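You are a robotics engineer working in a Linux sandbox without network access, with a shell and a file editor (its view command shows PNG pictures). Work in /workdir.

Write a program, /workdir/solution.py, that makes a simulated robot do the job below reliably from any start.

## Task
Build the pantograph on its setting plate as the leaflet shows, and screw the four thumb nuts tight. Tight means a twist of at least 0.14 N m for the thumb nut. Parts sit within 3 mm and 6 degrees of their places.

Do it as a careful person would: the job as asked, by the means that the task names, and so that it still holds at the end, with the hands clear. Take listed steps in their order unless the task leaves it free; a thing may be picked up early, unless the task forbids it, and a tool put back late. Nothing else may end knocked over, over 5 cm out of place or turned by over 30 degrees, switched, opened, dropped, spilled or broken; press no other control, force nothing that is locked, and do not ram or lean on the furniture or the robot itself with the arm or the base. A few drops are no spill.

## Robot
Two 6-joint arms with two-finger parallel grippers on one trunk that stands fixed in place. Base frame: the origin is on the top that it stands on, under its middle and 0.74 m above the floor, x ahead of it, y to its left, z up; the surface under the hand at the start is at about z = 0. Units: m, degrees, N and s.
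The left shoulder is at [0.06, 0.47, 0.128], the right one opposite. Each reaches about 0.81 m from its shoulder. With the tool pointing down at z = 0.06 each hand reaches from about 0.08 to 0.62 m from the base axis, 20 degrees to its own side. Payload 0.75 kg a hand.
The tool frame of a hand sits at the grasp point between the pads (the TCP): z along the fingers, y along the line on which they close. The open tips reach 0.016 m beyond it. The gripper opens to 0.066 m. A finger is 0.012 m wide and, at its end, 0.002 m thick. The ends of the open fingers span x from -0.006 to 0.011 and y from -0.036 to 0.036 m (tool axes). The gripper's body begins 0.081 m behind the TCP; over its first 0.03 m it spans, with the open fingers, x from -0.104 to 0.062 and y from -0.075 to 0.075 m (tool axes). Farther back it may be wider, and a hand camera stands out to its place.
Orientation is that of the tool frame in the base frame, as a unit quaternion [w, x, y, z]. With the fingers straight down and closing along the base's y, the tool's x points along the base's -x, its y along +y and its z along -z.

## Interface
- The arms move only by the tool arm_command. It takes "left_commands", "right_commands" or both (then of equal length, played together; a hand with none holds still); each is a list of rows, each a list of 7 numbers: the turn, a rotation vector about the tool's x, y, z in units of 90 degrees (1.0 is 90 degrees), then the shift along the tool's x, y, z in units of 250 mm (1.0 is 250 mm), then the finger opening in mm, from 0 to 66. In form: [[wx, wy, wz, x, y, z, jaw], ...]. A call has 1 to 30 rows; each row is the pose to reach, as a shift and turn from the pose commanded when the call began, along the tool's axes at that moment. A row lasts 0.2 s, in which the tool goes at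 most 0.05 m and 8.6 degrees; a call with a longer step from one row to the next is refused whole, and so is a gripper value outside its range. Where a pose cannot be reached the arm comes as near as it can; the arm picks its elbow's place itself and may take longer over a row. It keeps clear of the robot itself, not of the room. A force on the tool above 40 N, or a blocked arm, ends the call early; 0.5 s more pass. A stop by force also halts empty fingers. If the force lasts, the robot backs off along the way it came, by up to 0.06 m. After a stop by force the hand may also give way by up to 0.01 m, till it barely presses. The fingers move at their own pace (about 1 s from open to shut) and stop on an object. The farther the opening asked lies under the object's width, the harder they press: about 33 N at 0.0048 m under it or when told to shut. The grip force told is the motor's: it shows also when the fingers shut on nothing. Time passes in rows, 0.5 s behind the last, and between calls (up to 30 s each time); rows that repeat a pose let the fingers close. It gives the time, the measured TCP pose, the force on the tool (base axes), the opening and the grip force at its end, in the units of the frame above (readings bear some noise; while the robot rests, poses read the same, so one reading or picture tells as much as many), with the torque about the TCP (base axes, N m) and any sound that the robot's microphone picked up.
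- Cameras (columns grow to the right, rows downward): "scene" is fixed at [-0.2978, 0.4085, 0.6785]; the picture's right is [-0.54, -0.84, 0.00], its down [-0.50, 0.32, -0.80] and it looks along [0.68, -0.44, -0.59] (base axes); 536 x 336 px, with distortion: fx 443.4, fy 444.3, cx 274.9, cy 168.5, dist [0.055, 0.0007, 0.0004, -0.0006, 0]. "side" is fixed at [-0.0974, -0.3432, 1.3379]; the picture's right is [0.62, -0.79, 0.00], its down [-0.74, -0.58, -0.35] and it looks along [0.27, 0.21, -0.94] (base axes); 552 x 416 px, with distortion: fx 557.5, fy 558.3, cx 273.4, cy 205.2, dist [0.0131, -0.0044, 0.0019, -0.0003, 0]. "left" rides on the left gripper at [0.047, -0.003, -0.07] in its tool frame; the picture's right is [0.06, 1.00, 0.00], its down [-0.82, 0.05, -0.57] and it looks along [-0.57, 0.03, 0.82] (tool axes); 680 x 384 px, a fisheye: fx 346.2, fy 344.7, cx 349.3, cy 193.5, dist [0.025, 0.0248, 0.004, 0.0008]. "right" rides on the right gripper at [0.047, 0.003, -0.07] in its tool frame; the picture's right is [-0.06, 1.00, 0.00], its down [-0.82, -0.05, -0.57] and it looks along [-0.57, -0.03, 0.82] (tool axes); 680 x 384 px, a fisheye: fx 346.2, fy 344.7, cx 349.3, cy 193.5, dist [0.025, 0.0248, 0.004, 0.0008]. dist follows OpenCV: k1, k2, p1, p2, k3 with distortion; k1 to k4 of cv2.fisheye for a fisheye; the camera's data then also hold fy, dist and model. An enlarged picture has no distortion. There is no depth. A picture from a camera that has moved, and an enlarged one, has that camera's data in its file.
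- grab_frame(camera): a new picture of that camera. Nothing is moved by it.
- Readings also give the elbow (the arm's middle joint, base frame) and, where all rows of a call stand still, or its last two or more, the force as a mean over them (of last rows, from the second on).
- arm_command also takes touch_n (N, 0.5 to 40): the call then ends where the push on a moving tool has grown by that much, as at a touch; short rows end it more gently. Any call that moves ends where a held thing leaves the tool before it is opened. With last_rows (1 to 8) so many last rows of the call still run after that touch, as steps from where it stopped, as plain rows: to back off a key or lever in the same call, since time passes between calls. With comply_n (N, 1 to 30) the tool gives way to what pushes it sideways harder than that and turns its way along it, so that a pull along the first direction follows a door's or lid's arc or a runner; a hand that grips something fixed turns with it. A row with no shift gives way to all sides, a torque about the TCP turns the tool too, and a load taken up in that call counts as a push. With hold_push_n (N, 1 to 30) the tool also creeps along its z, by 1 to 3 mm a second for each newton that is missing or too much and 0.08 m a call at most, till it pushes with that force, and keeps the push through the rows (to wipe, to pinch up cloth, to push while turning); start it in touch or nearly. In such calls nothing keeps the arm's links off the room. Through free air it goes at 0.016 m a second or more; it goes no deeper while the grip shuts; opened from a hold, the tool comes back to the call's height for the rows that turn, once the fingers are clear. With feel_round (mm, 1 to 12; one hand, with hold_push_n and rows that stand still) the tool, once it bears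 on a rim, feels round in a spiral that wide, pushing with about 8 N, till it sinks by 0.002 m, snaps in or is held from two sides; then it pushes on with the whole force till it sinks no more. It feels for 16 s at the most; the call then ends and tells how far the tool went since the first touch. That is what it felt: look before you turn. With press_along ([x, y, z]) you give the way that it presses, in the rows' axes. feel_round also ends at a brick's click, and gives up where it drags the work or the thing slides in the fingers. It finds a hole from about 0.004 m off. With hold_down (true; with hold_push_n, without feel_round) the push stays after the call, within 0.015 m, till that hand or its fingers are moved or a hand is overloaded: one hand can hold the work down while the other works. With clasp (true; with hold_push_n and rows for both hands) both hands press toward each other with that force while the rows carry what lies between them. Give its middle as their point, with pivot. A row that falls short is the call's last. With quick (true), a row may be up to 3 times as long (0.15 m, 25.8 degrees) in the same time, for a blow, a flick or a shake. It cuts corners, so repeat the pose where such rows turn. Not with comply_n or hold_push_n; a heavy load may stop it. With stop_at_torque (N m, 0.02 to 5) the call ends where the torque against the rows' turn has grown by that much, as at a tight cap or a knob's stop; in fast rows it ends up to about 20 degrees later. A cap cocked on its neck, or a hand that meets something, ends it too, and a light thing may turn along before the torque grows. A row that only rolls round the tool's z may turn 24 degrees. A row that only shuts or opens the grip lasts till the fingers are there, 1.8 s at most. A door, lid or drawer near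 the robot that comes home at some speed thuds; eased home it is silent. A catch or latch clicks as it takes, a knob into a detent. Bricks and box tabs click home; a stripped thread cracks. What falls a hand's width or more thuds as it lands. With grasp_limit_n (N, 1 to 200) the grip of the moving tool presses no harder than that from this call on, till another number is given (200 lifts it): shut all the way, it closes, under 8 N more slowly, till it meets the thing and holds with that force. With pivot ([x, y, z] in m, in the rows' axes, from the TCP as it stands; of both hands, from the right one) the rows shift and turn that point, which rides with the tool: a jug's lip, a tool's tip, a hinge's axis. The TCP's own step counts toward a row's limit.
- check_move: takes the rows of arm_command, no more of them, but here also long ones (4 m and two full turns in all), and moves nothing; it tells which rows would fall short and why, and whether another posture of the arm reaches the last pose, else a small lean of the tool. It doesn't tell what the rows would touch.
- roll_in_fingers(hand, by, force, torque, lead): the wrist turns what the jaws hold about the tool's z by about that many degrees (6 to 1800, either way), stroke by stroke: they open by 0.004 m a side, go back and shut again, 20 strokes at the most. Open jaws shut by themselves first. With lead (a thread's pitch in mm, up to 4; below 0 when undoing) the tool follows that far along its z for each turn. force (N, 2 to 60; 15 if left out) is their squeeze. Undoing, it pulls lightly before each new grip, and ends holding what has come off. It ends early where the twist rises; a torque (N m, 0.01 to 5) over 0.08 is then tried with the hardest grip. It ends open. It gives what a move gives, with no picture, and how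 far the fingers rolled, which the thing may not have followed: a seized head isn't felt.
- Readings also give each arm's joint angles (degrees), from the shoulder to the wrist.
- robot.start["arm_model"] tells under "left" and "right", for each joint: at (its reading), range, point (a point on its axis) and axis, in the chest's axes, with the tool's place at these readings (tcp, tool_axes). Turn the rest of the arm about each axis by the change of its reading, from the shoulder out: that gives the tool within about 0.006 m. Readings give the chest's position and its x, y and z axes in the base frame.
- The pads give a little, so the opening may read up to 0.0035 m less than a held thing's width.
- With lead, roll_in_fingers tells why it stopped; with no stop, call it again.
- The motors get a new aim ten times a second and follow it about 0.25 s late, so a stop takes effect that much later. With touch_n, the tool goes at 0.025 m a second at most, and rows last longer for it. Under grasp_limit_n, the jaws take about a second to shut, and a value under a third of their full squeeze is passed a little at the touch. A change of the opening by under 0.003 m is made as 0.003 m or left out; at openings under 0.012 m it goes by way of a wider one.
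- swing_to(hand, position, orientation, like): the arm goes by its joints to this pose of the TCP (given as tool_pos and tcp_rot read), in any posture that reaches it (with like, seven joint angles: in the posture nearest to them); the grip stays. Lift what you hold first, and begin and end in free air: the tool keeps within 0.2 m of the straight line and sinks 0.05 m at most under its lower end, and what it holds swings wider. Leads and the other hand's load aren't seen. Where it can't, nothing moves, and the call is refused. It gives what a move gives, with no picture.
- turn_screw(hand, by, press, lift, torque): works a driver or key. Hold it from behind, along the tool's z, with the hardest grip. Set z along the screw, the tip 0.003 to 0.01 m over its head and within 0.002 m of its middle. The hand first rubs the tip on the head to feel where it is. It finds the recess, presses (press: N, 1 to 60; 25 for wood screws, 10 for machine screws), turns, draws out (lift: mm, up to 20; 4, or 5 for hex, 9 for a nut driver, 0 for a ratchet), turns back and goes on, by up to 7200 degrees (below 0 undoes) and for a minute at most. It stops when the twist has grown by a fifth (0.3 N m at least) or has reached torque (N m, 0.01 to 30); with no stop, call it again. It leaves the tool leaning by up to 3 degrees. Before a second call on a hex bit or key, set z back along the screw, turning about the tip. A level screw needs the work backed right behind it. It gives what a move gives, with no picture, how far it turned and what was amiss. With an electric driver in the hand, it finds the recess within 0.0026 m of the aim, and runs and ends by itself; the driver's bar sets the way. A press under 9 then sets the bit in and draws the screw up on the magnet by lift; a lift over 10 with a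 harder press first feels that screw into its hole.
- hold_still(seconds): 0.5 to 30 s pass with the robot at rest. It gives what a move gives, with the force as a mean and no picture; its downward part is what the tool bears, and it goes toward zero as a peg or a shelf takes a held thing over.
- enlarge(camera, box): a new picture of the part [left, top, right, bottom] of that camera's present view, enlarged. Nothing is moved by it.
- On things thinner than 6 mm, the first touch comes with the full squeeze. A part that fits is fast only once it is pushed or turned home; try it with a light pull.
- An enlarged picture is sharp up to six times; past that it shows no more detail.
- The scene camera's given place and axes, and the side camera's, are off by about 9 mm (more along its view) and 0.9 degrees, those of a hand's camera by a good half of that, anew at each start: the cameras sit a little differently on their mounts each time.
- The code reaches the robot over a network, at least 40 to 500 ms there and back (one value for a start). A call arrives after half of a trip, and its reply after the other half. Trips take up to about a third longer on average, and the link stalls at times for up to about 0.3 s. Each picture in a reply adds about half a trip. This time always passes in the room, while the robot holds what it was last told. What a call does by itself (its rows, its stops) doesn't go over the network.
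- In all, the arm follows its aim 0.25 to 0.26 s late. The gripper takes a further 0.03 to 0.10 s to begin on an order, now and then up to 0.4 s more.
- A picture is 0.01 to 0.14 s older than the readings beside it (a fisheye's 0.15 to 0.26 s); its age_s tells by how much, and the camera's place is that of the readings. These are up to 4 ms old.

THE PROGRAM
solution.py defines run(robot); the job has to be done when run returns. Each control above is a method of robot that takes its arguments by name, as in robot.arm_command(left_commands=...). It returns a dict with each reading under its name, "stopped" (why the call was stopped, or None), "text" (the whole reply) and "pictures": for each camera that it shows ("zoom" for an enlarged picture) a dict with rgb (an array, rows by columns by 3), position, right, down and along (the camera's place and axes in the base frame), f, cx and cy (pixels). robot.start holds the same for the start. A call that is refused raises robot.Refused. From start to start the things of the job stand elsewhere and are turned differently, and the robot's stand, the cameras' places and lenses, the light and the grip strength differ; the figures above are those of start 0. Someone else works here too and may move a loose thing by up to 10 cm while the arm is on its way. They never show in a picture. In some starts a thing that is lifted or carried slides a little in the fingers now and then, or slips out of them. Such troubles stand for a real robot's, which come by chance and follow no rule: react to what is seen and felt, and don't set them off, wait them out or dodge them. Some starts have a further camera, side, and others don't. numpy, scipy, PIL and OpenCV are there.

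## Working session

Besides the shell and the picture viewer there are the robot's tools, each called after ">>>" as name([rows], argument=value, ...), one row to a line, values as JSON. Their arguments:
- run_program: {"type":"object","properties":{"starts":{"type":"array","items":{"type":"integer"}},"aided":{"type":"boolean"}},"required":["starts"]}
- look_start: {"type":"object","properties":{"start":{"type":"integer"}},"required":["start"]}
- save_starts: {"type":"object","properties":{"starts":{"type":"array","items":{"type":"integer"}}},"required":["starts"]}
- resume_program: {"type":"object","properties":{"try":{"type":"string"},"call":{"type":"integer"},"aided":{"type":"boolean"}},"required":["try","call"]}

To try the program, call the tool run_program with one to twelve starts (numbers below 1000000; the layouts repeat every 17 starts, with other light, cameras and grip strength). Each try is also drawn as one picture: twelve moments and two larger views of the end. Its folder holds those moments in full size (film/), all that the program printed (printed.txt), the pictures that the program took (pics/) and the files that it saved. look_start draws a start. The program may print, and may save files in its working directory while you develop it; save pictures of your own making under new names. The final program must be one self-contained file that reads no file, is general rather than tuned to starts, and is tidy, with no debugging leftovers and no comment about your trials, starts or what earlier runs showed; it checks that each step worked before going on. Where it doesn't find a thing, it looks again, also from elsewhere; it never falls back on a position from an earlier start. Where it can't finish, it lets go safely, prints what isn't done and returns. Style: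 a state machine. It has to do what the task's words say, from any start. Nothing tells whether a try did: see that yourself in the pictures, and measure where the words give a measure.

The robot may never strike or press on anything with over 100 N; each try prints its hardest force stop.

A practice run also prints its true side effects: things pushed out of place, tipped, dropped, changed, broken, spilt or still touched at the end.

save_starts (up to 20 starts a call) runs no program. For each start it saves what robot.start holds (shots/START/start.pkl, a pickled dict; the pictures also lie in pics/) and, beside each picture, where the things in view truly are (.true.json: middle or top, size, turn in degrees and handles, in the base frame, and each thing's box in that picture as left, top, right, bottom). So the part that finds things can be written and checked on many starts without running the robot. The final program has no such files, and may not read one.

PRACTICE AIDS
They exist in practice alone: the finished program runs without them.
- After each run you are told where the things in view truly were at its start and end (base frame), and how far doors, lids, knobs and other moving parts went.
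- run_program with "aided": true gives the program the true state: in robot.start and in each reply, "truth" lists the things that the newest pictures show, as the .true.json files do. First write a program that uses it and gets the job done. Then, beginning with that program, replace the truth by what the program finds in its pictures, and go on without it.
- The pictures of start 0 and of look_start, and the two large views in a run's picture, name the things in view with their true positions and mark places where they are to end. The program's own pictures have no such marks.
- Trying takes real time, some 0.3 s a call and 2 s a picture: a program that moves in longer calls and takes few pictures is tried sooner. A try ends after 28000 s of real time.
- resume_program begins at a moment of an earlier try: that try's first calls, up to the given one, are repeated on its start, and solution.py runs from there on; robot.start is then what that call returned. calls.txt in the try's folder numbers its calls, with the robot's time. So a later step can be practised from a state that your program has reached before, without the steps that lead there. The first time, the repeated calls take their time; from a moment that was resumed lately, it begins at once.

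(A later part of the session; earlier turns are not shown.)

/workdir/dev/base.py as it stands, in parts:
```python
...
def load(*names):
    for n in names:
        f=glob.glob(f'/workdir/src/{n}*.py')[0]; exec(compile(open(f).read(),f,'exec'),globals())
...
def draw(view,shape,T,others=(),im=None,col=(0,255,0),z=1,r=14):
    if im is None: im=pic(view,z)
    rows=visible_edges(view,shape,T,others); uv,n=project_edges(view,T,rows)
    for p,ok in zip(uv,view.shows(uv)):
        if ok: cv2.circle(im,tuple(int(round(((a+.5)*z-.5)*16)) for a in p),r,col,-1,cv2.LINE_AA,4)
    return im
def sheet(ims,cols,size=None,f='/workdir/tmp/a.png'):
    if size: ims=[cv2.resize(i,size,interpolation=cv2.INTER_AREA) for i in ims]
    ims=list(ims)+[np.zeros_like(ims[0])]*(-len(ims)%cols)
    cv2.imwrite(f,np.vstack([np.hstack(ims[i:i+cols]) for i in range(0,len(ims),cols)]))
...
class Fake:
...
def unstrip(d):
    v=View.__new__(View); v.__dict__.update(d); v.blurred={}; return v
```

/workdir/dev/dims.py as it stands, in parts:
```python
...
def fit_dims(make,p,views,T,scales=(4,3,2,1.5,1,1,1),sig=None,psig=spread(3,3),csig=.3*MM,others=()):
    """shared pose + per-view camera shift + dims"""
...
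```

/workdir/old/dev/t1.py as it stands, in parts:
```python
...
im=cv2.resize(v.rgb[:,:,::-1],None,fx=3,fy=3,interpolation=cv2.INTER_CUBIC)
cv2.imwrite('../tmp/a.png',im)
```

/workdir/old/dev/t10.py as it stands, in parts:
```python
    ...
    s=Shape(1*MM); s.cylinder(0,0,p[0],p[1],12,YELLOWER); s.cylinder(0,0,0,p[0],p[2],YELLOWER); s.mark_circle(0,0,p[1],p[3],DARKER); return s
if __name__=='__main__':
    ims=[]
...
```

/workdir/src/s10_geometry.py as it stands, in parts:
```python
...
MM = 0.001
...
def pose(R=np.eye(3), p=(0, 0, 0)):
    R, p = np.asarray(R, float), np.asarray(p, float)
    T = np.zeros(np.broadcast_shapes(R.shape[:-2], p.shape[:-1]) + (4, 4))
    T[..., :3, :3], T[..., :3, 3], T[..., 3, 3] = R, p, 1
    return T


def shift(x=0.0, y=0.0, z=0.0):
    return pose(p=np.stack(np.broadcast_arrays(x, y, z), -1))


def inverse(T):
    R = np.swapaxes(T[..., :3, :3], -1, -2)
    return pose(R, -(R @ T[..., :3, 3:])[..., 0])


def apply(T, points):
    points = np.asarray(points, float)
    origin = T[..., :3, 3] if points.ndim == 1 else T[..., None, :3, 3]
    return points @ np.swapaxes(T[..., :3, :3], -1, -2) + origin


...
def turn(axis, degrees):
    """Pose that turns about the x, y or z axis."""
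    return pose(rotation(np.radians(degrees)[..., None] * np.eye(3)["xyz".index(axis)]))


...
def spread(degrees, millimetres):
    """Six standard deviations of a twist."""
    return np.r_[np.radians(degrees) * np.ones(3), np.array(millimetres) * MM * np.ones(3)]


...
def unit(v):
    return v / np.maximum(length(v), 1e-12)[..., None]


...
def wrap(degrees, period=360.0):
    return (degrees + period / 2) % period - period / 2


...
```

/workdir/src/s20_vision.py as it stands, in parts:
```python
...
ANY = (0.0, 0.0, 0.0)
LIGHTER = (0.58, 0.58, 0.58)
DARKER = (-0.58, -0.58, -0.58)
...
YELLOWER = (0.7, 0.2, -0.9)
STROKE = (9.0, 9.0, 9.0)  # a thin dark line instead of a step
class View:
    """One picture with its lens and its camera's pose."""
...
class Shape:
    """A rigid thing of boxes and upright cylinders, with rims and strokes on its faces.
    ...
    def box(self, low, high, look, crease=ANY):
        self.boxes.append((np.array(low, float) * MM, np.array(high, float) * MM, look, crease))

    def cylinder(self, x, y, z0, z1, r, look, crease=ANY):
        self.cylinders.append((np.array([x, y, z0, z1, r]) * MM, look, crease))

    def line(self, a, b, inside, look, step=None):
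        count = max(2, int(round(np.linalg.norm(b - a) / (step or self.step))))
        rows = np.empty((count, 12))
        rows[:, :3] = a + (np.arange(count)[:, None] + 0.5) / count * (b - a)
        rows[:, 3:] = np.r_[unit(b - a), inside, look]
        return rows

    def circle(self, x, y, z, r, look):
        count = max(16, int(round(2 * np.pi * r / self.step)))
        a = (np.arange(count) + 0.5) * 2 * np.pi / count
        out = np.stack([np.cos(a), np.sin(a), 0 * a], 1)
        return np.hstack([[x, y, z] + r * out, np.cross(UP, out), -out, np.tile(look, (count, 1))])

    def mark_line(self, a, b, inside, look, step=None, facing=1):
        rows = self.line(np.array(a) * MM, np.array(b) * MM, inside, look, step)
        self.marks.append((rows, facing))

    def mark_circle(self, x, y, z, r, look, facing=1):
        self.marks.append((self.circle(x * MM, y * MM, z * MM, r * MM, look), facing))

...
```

View /workdir/tmp/a.png

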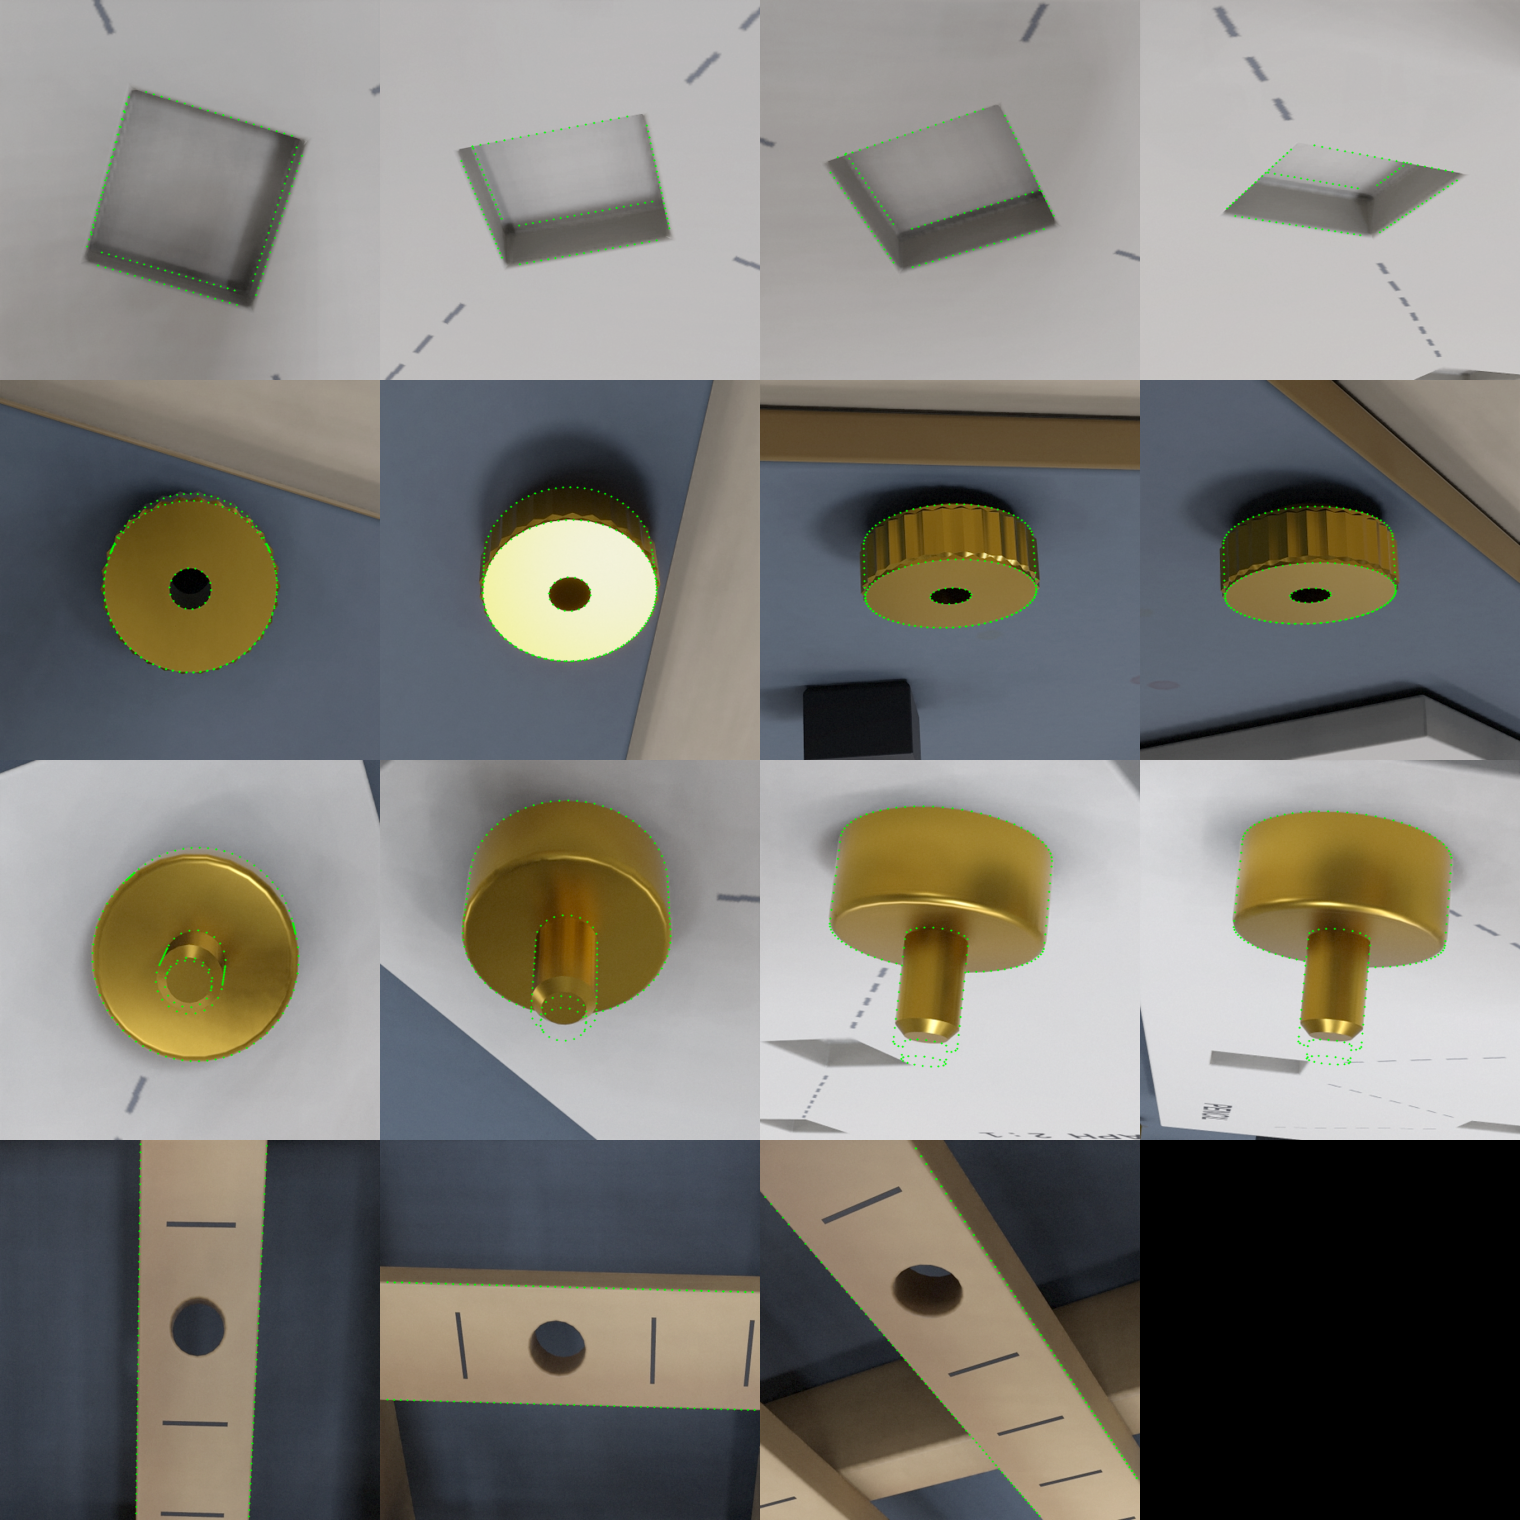

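```bash
cd /workdir/dev; cat > a2.py <<'E'
from dims import *
L=[(t,unstrip(v)) for t,v in pickle.load(open('../runs/009_start0/log.pkl','rb'))]
V=lambda tag:[v for t,v in L if t==tag]
ims=[]
def board(p):
    s=Shape(2*MM); s.box((-150,-410,-p[0]),(150,410,0),ANY); return s
def hole(p):
    s=Shape(1*MM); s.box((-120,-p[0],-7),(120,p[0],0),None,None); s.mark_circle(0,0,0,p[1],DARKER)
    for sg in(-1,1): s.mark_line((-30,sg*p[0],0),(30,sg*p[0],0),(0,-sg,0),LIGHTER)
    for x in(-p[2],p[2]): s.mark_line((x,-4,0),(x,4,0),(1,0,0),STROKE)
    return s
def pencil(p):
    s=Shape(1*MM); s.box((-120,-9,-7),(p[0],9,0),None,None); s.cylinder(0,0,0,p[1],p[2],YELLOWER,None); s.cylinder(0,0,p[1],p[3],p[4],ANY,None); s.cylinder(0,0,-p[5]-.1,-p[5],.3,ANY)
    for sg in(-1,1): s.mark_line((-30,sg*9,0),(p[0],sg*9,0),(0,-sg,0),LIGHTER)
    s.mark_line((p[0],-8,0),(p[0],8,0),(-1,0,0),LIGHTER)
    for x in(p[6],p[7]): s.mark_line((-x,-4,0),(-x,4,0),(1,0,0),STROKE)
    return s
W=inverse(shift(0.366,-0.044,0.017)@turn('z',7))
for tag,make,p,T,ps in(('nut',board,[9],shift(0,0,-.008),spread(.01,(2,.1,2))),('hole',hole,[9,4.0,15],W@shift(.328,.284,.037)@turn('z',7),spread(.5,1)),('pencil',pencil,[10.5,7,6,33,4,22,16,32],W@shift(.321,.235,.037)@turn('z',7)@shift(.1125,.001),spread(.5,1))):
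    p,T,vs=fit_dims(make,p,V(tag),T,psig=ps,scales=(12,8,6,4,3,2,2,1.5,1.5),csig=.15*MM)
    ims+=[draw(v,make(p),T,r=20) for v in vs]
sheet(ims,4,(380,380))
E
python3 a2.py
```

```text
dims [8.16] +- [0.04] medres 0.54 pos [  0.07   0.   -10.21] rot [-0. -0. -0.] cams [ 0.18 -0.    0.02 -0.02  0.    0.    0.16 -0.    0.26 -0.32  0.   -0.27]
dims [ 8.84  4.08 13.88] +- [0.02 0.02 0.04] medres 0.23 pos [ -0.75 331.11  18.52] rot [-0.61  0.11  0.06] cams [-0.   -0.35  0.07 -0.2   0.21 -0.01  0.27  0.12 -0.03]
dims [10.98  7.55  6.35 33.03  3.49 20.61 13.94 27.94] +- [0.04 0.08 0.02 0.07 0.02 0.09 0.05 0.05] medres 0.51 pos [ 99.21 283.14  17.07] rot [ 0.16  0.38 -0.06] cams [-0.   -0.34  0.13 -0.17  0.24 -0.08 -0.1   0.26 -0.11  0.33 -0.15  0.14]
```

View /workdir/tmp/a.png

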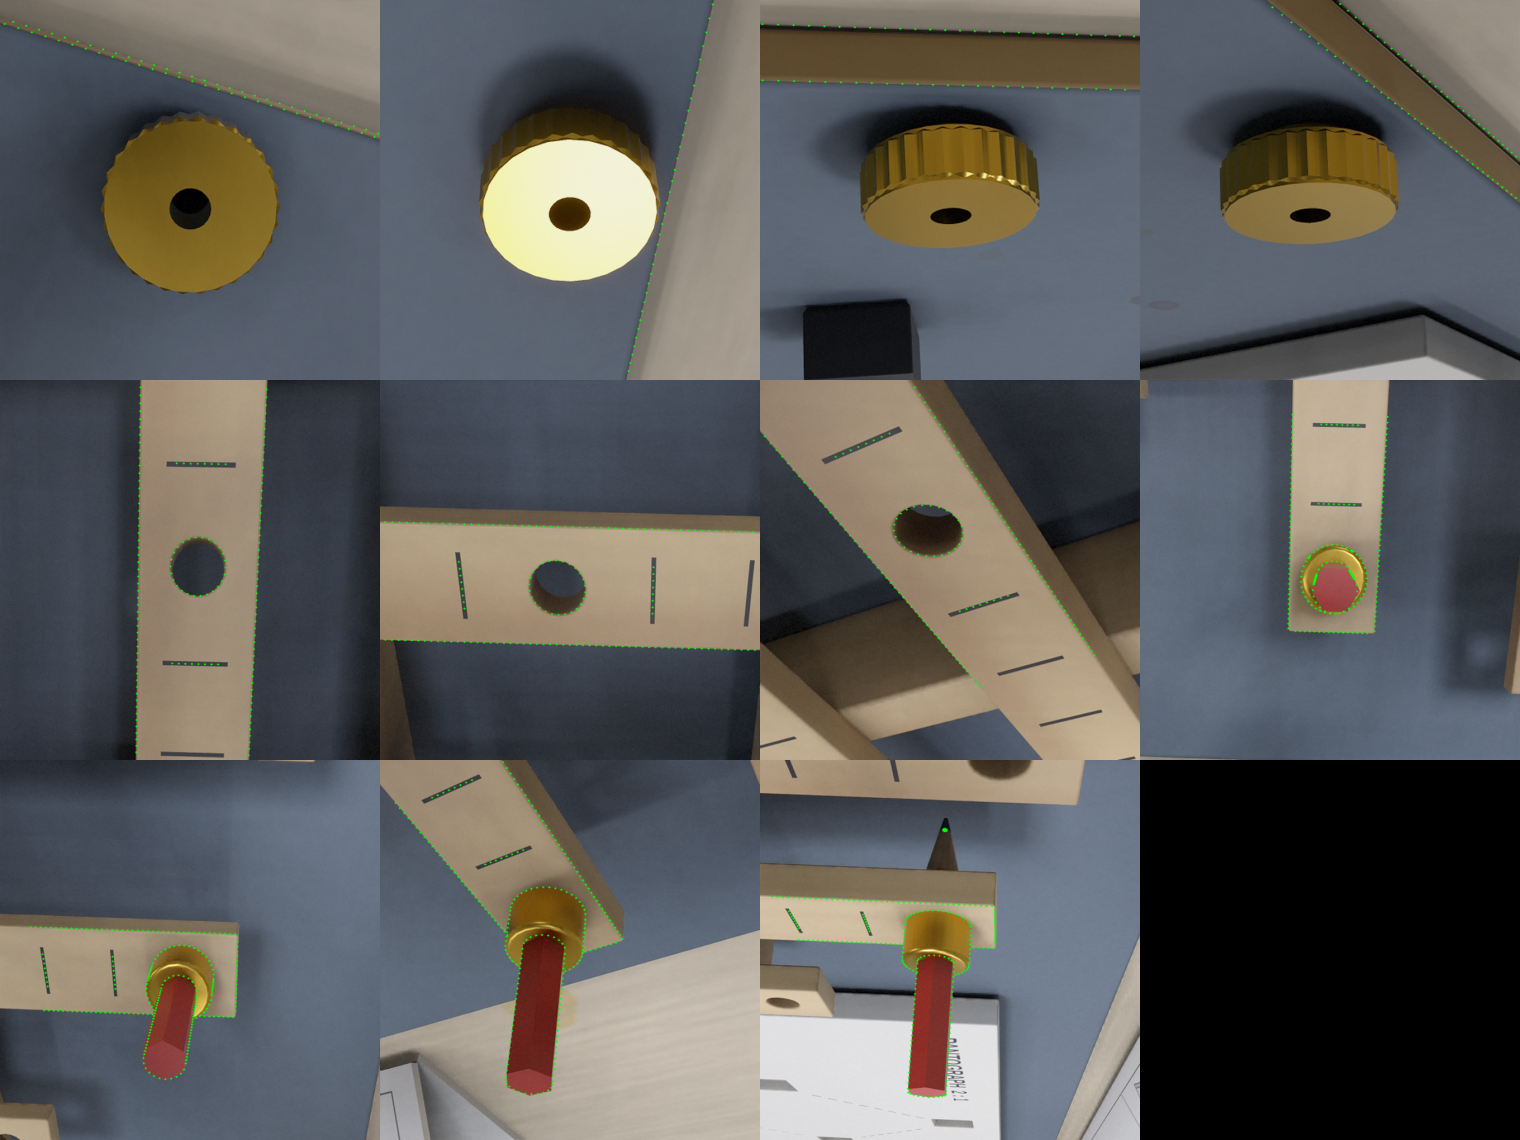

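```bash
cd /workdir/dev; df -h /workdir | tail -1; cat > layouts.py <<'E'
from base import *
def layout(n):
    things=[]
    for f in glob.glob(f'/workdir/shots/{n%17}/pics/*.true.json'):
        for t in json.load(open(f))['things']:
            if not any(u['name']==t['name'] and u['centre']==t['centre'] for u in things): things.append(t)
    p=[t for t in things if t['name']=='setting plate'][0]; W=inverse(shift(*p['centre'][:2],0.019)@turn('z',p['yaw']+90))
    for t in things: t['p']=apply(W,t['centre']); t['h']=wrap(t['yaw']-p['yaw']-90)
    return W,things
if __name__=='__main__':
    im=np.full((700,1150,3),255,np.uint8); px=lambda p:(int(500-p[1]*1e3),int(330-p[0]*1e3))
    for n in range(17):
        W,th=layout(n); lf=[t for t in th if 'leaf' in t['name']][0]
        cv2.line(im,px(lf['p']+[-.0965,-.21,0]),px(lf['p']+[-.0965,.21,0]),(200,200,200))
        for s in(-.47,0,.47): cv2.circle(im,px(apply(W,(.06 if s else 0,s,0))),3,(0,0,0))
        for t in th:
            if 'post' in t['name'] or 'nut' in t['name']:
                cv2.putText(im,f"{n}{'/%d'%t['tilt'] if t['tilt'] else ''}",px(t['p']),0,.35,(0,0,0) if 'post' in t['name'] else (0,140,220)); cv2.circle(im,px(t['p']),2,(0,0,255),-1)
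        print(n,sum('post' in t['name'] for t in th),sum('nut' in t['name'] for t in th),[(t['name'][-4:],t['tilt'],t['foot_top_z']) for t in th if t['tilt']])
    cv2.rectangle(im,px((.15,.41)),px((-.15,-.41)),(255,0,0)); cv2.rectangle(im,px((.11,.175)),px((-.11,-.175)),(255,0,0)); cv2.imwrite('../tmp/a.png',im)
E
python3 layouts.py; ls ../shots/*/pics/*side.png | head -3
```

```text
/dev/vda        252G  1.9G   80G   3% /
0 4 4 [('post', 31, [-0.001, 0.048]), (' nut', 52, [-0.005, 0.026])]
1 4 4 [('post', 90, [0.0, 0.022]), (' nut', 43, [-0.005, 0.025])]
2 4 4 [('post', 33, [-0.001, 0.048])]
3 4 4 [(' nut', 24, [-0.004, 0.019]), (' nut', 180, [0.0, 0.011])]
4 4 4 [('post', 90, [0.0, 0.022]), ('post', 90, [0.0, 0.022]), (' nut', 39, [-0.005, 0.025]), (' nut', 41, [-0.005, 0.024])]
5 4 4 [('post', 90, [0.0, 0.022])]
6 4 4 [('post', 31, [-0.001, 0.048])]
7 4 4 []
8 4 4 [('post', 90, [0.0, 0.022])]
9 4 4 [('post', 90, [0.0, 0.022]), (' nut', 25, [-0.003, 0.019])]
10 4 4 [(' bar', 6, [-0.001, 0.082]), ('post', 90, [0.0, 0.022]), (' nut', 41, [-0.006, 0.025])]
11 4 4 [('post', 28, [-0.001, 0.048]), ('post', 90, [0.0, 0.022]), (' nut', 49, [-0.005, 0.026])]
12 4 4 []
13 4 4 [('post', 28, [-0.001, 0.048]), ('post', 90, [0.0, 0.022]), (' nut', 90, [-0.005, 0.027])]
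14 4 4 []
15 4 4 [('post', 90, [0.0, 0.022]), (' nut', 23, [-0.002, 0.018])]
16 4 4 []
../shots/0/pics/000_side.png
../shots/1/pics/000_side.png
../shots/10/pics/000_side.png
```

View /workdir/tmp/a.png

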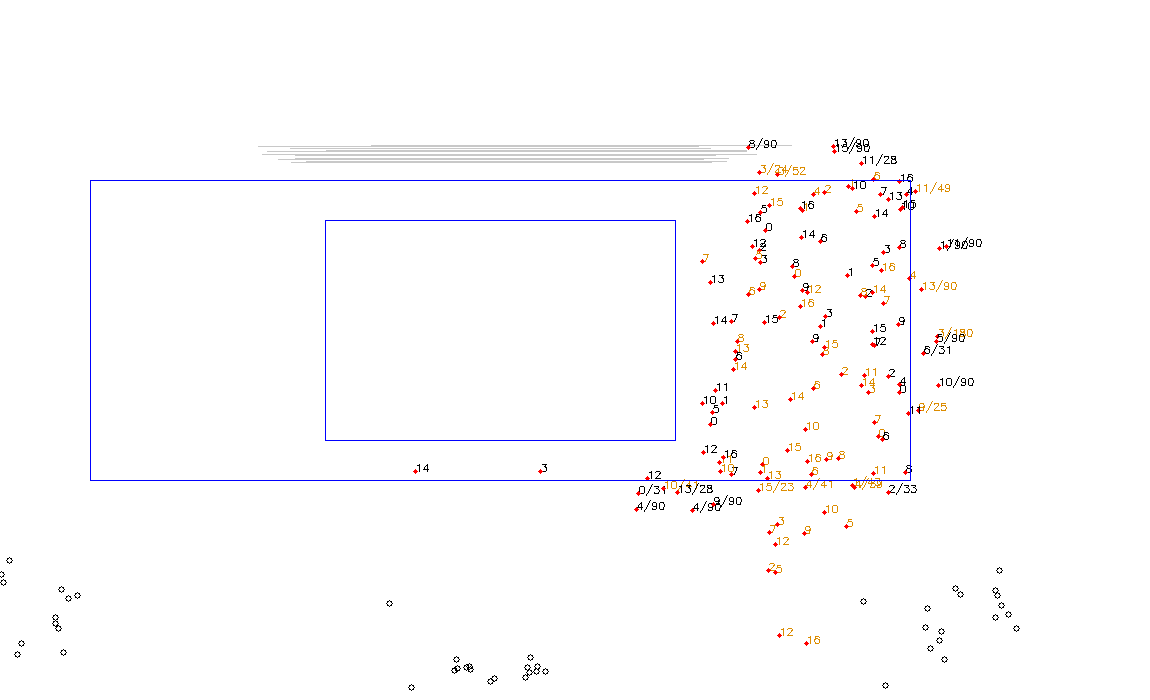

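View /workdir/runs/009_start0/film.png

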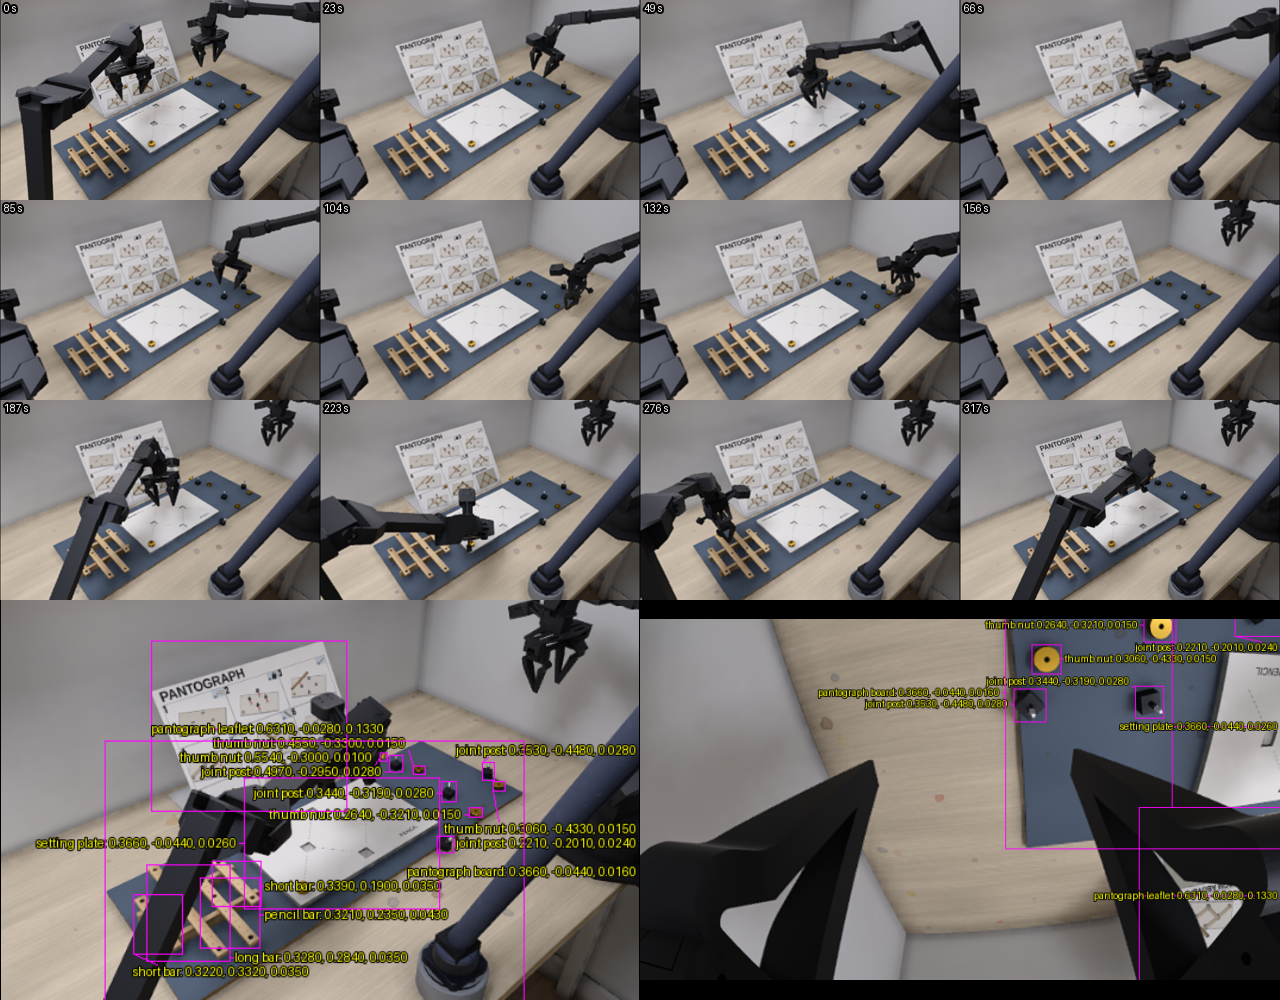

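```bash
cd /workdir/dev; cat > a2.py <<'E'
from dims import *
L=[(t,unstrip(v)) for t,v in pickle.load(open('../runs/009_start0/log.pkl','rb'))]
V=lambda tag:[v for t,v in L if t==tag]
def leaf(p):
    s=Shape(8*MM); a=np.radians(p[2]); c=[(p[0]+k*np.sin(a),y,p[1]+k*np.cos(a)) for k,y in((0,-210),(0,210),(297,210),(297,-210))]; m=np.mean(c,0)
    for i in range(4):
        a,b=np.array(c[i]),np.array(c[i-1]); s.mark_line(a,b,unit(m-(a+b)/2),LIGHTER); s.marks[-1]=(s.marks[-1][0],1); s.marks[-1][0][0,2]=0
    return s
T=shift(.265,-.016,-.019); p=[-80,3,27]
R=Fake(0); W=inverse(shift(0.366,-0.044,0.019)@turn('z',7))
vs=V('leaflet')
for k in('scene',):
    d=R.start['pictures'][k]; vs.append(View(d,W@pose(np.array([d['right'],d['down'],d['along']]).T,d['position'])))
sheet([cv2.resize(draw(v,leaf(p),T,r=20),(760,430)) for v in vs],2)
E
python3 a2.py
```

```text
(no output)
```

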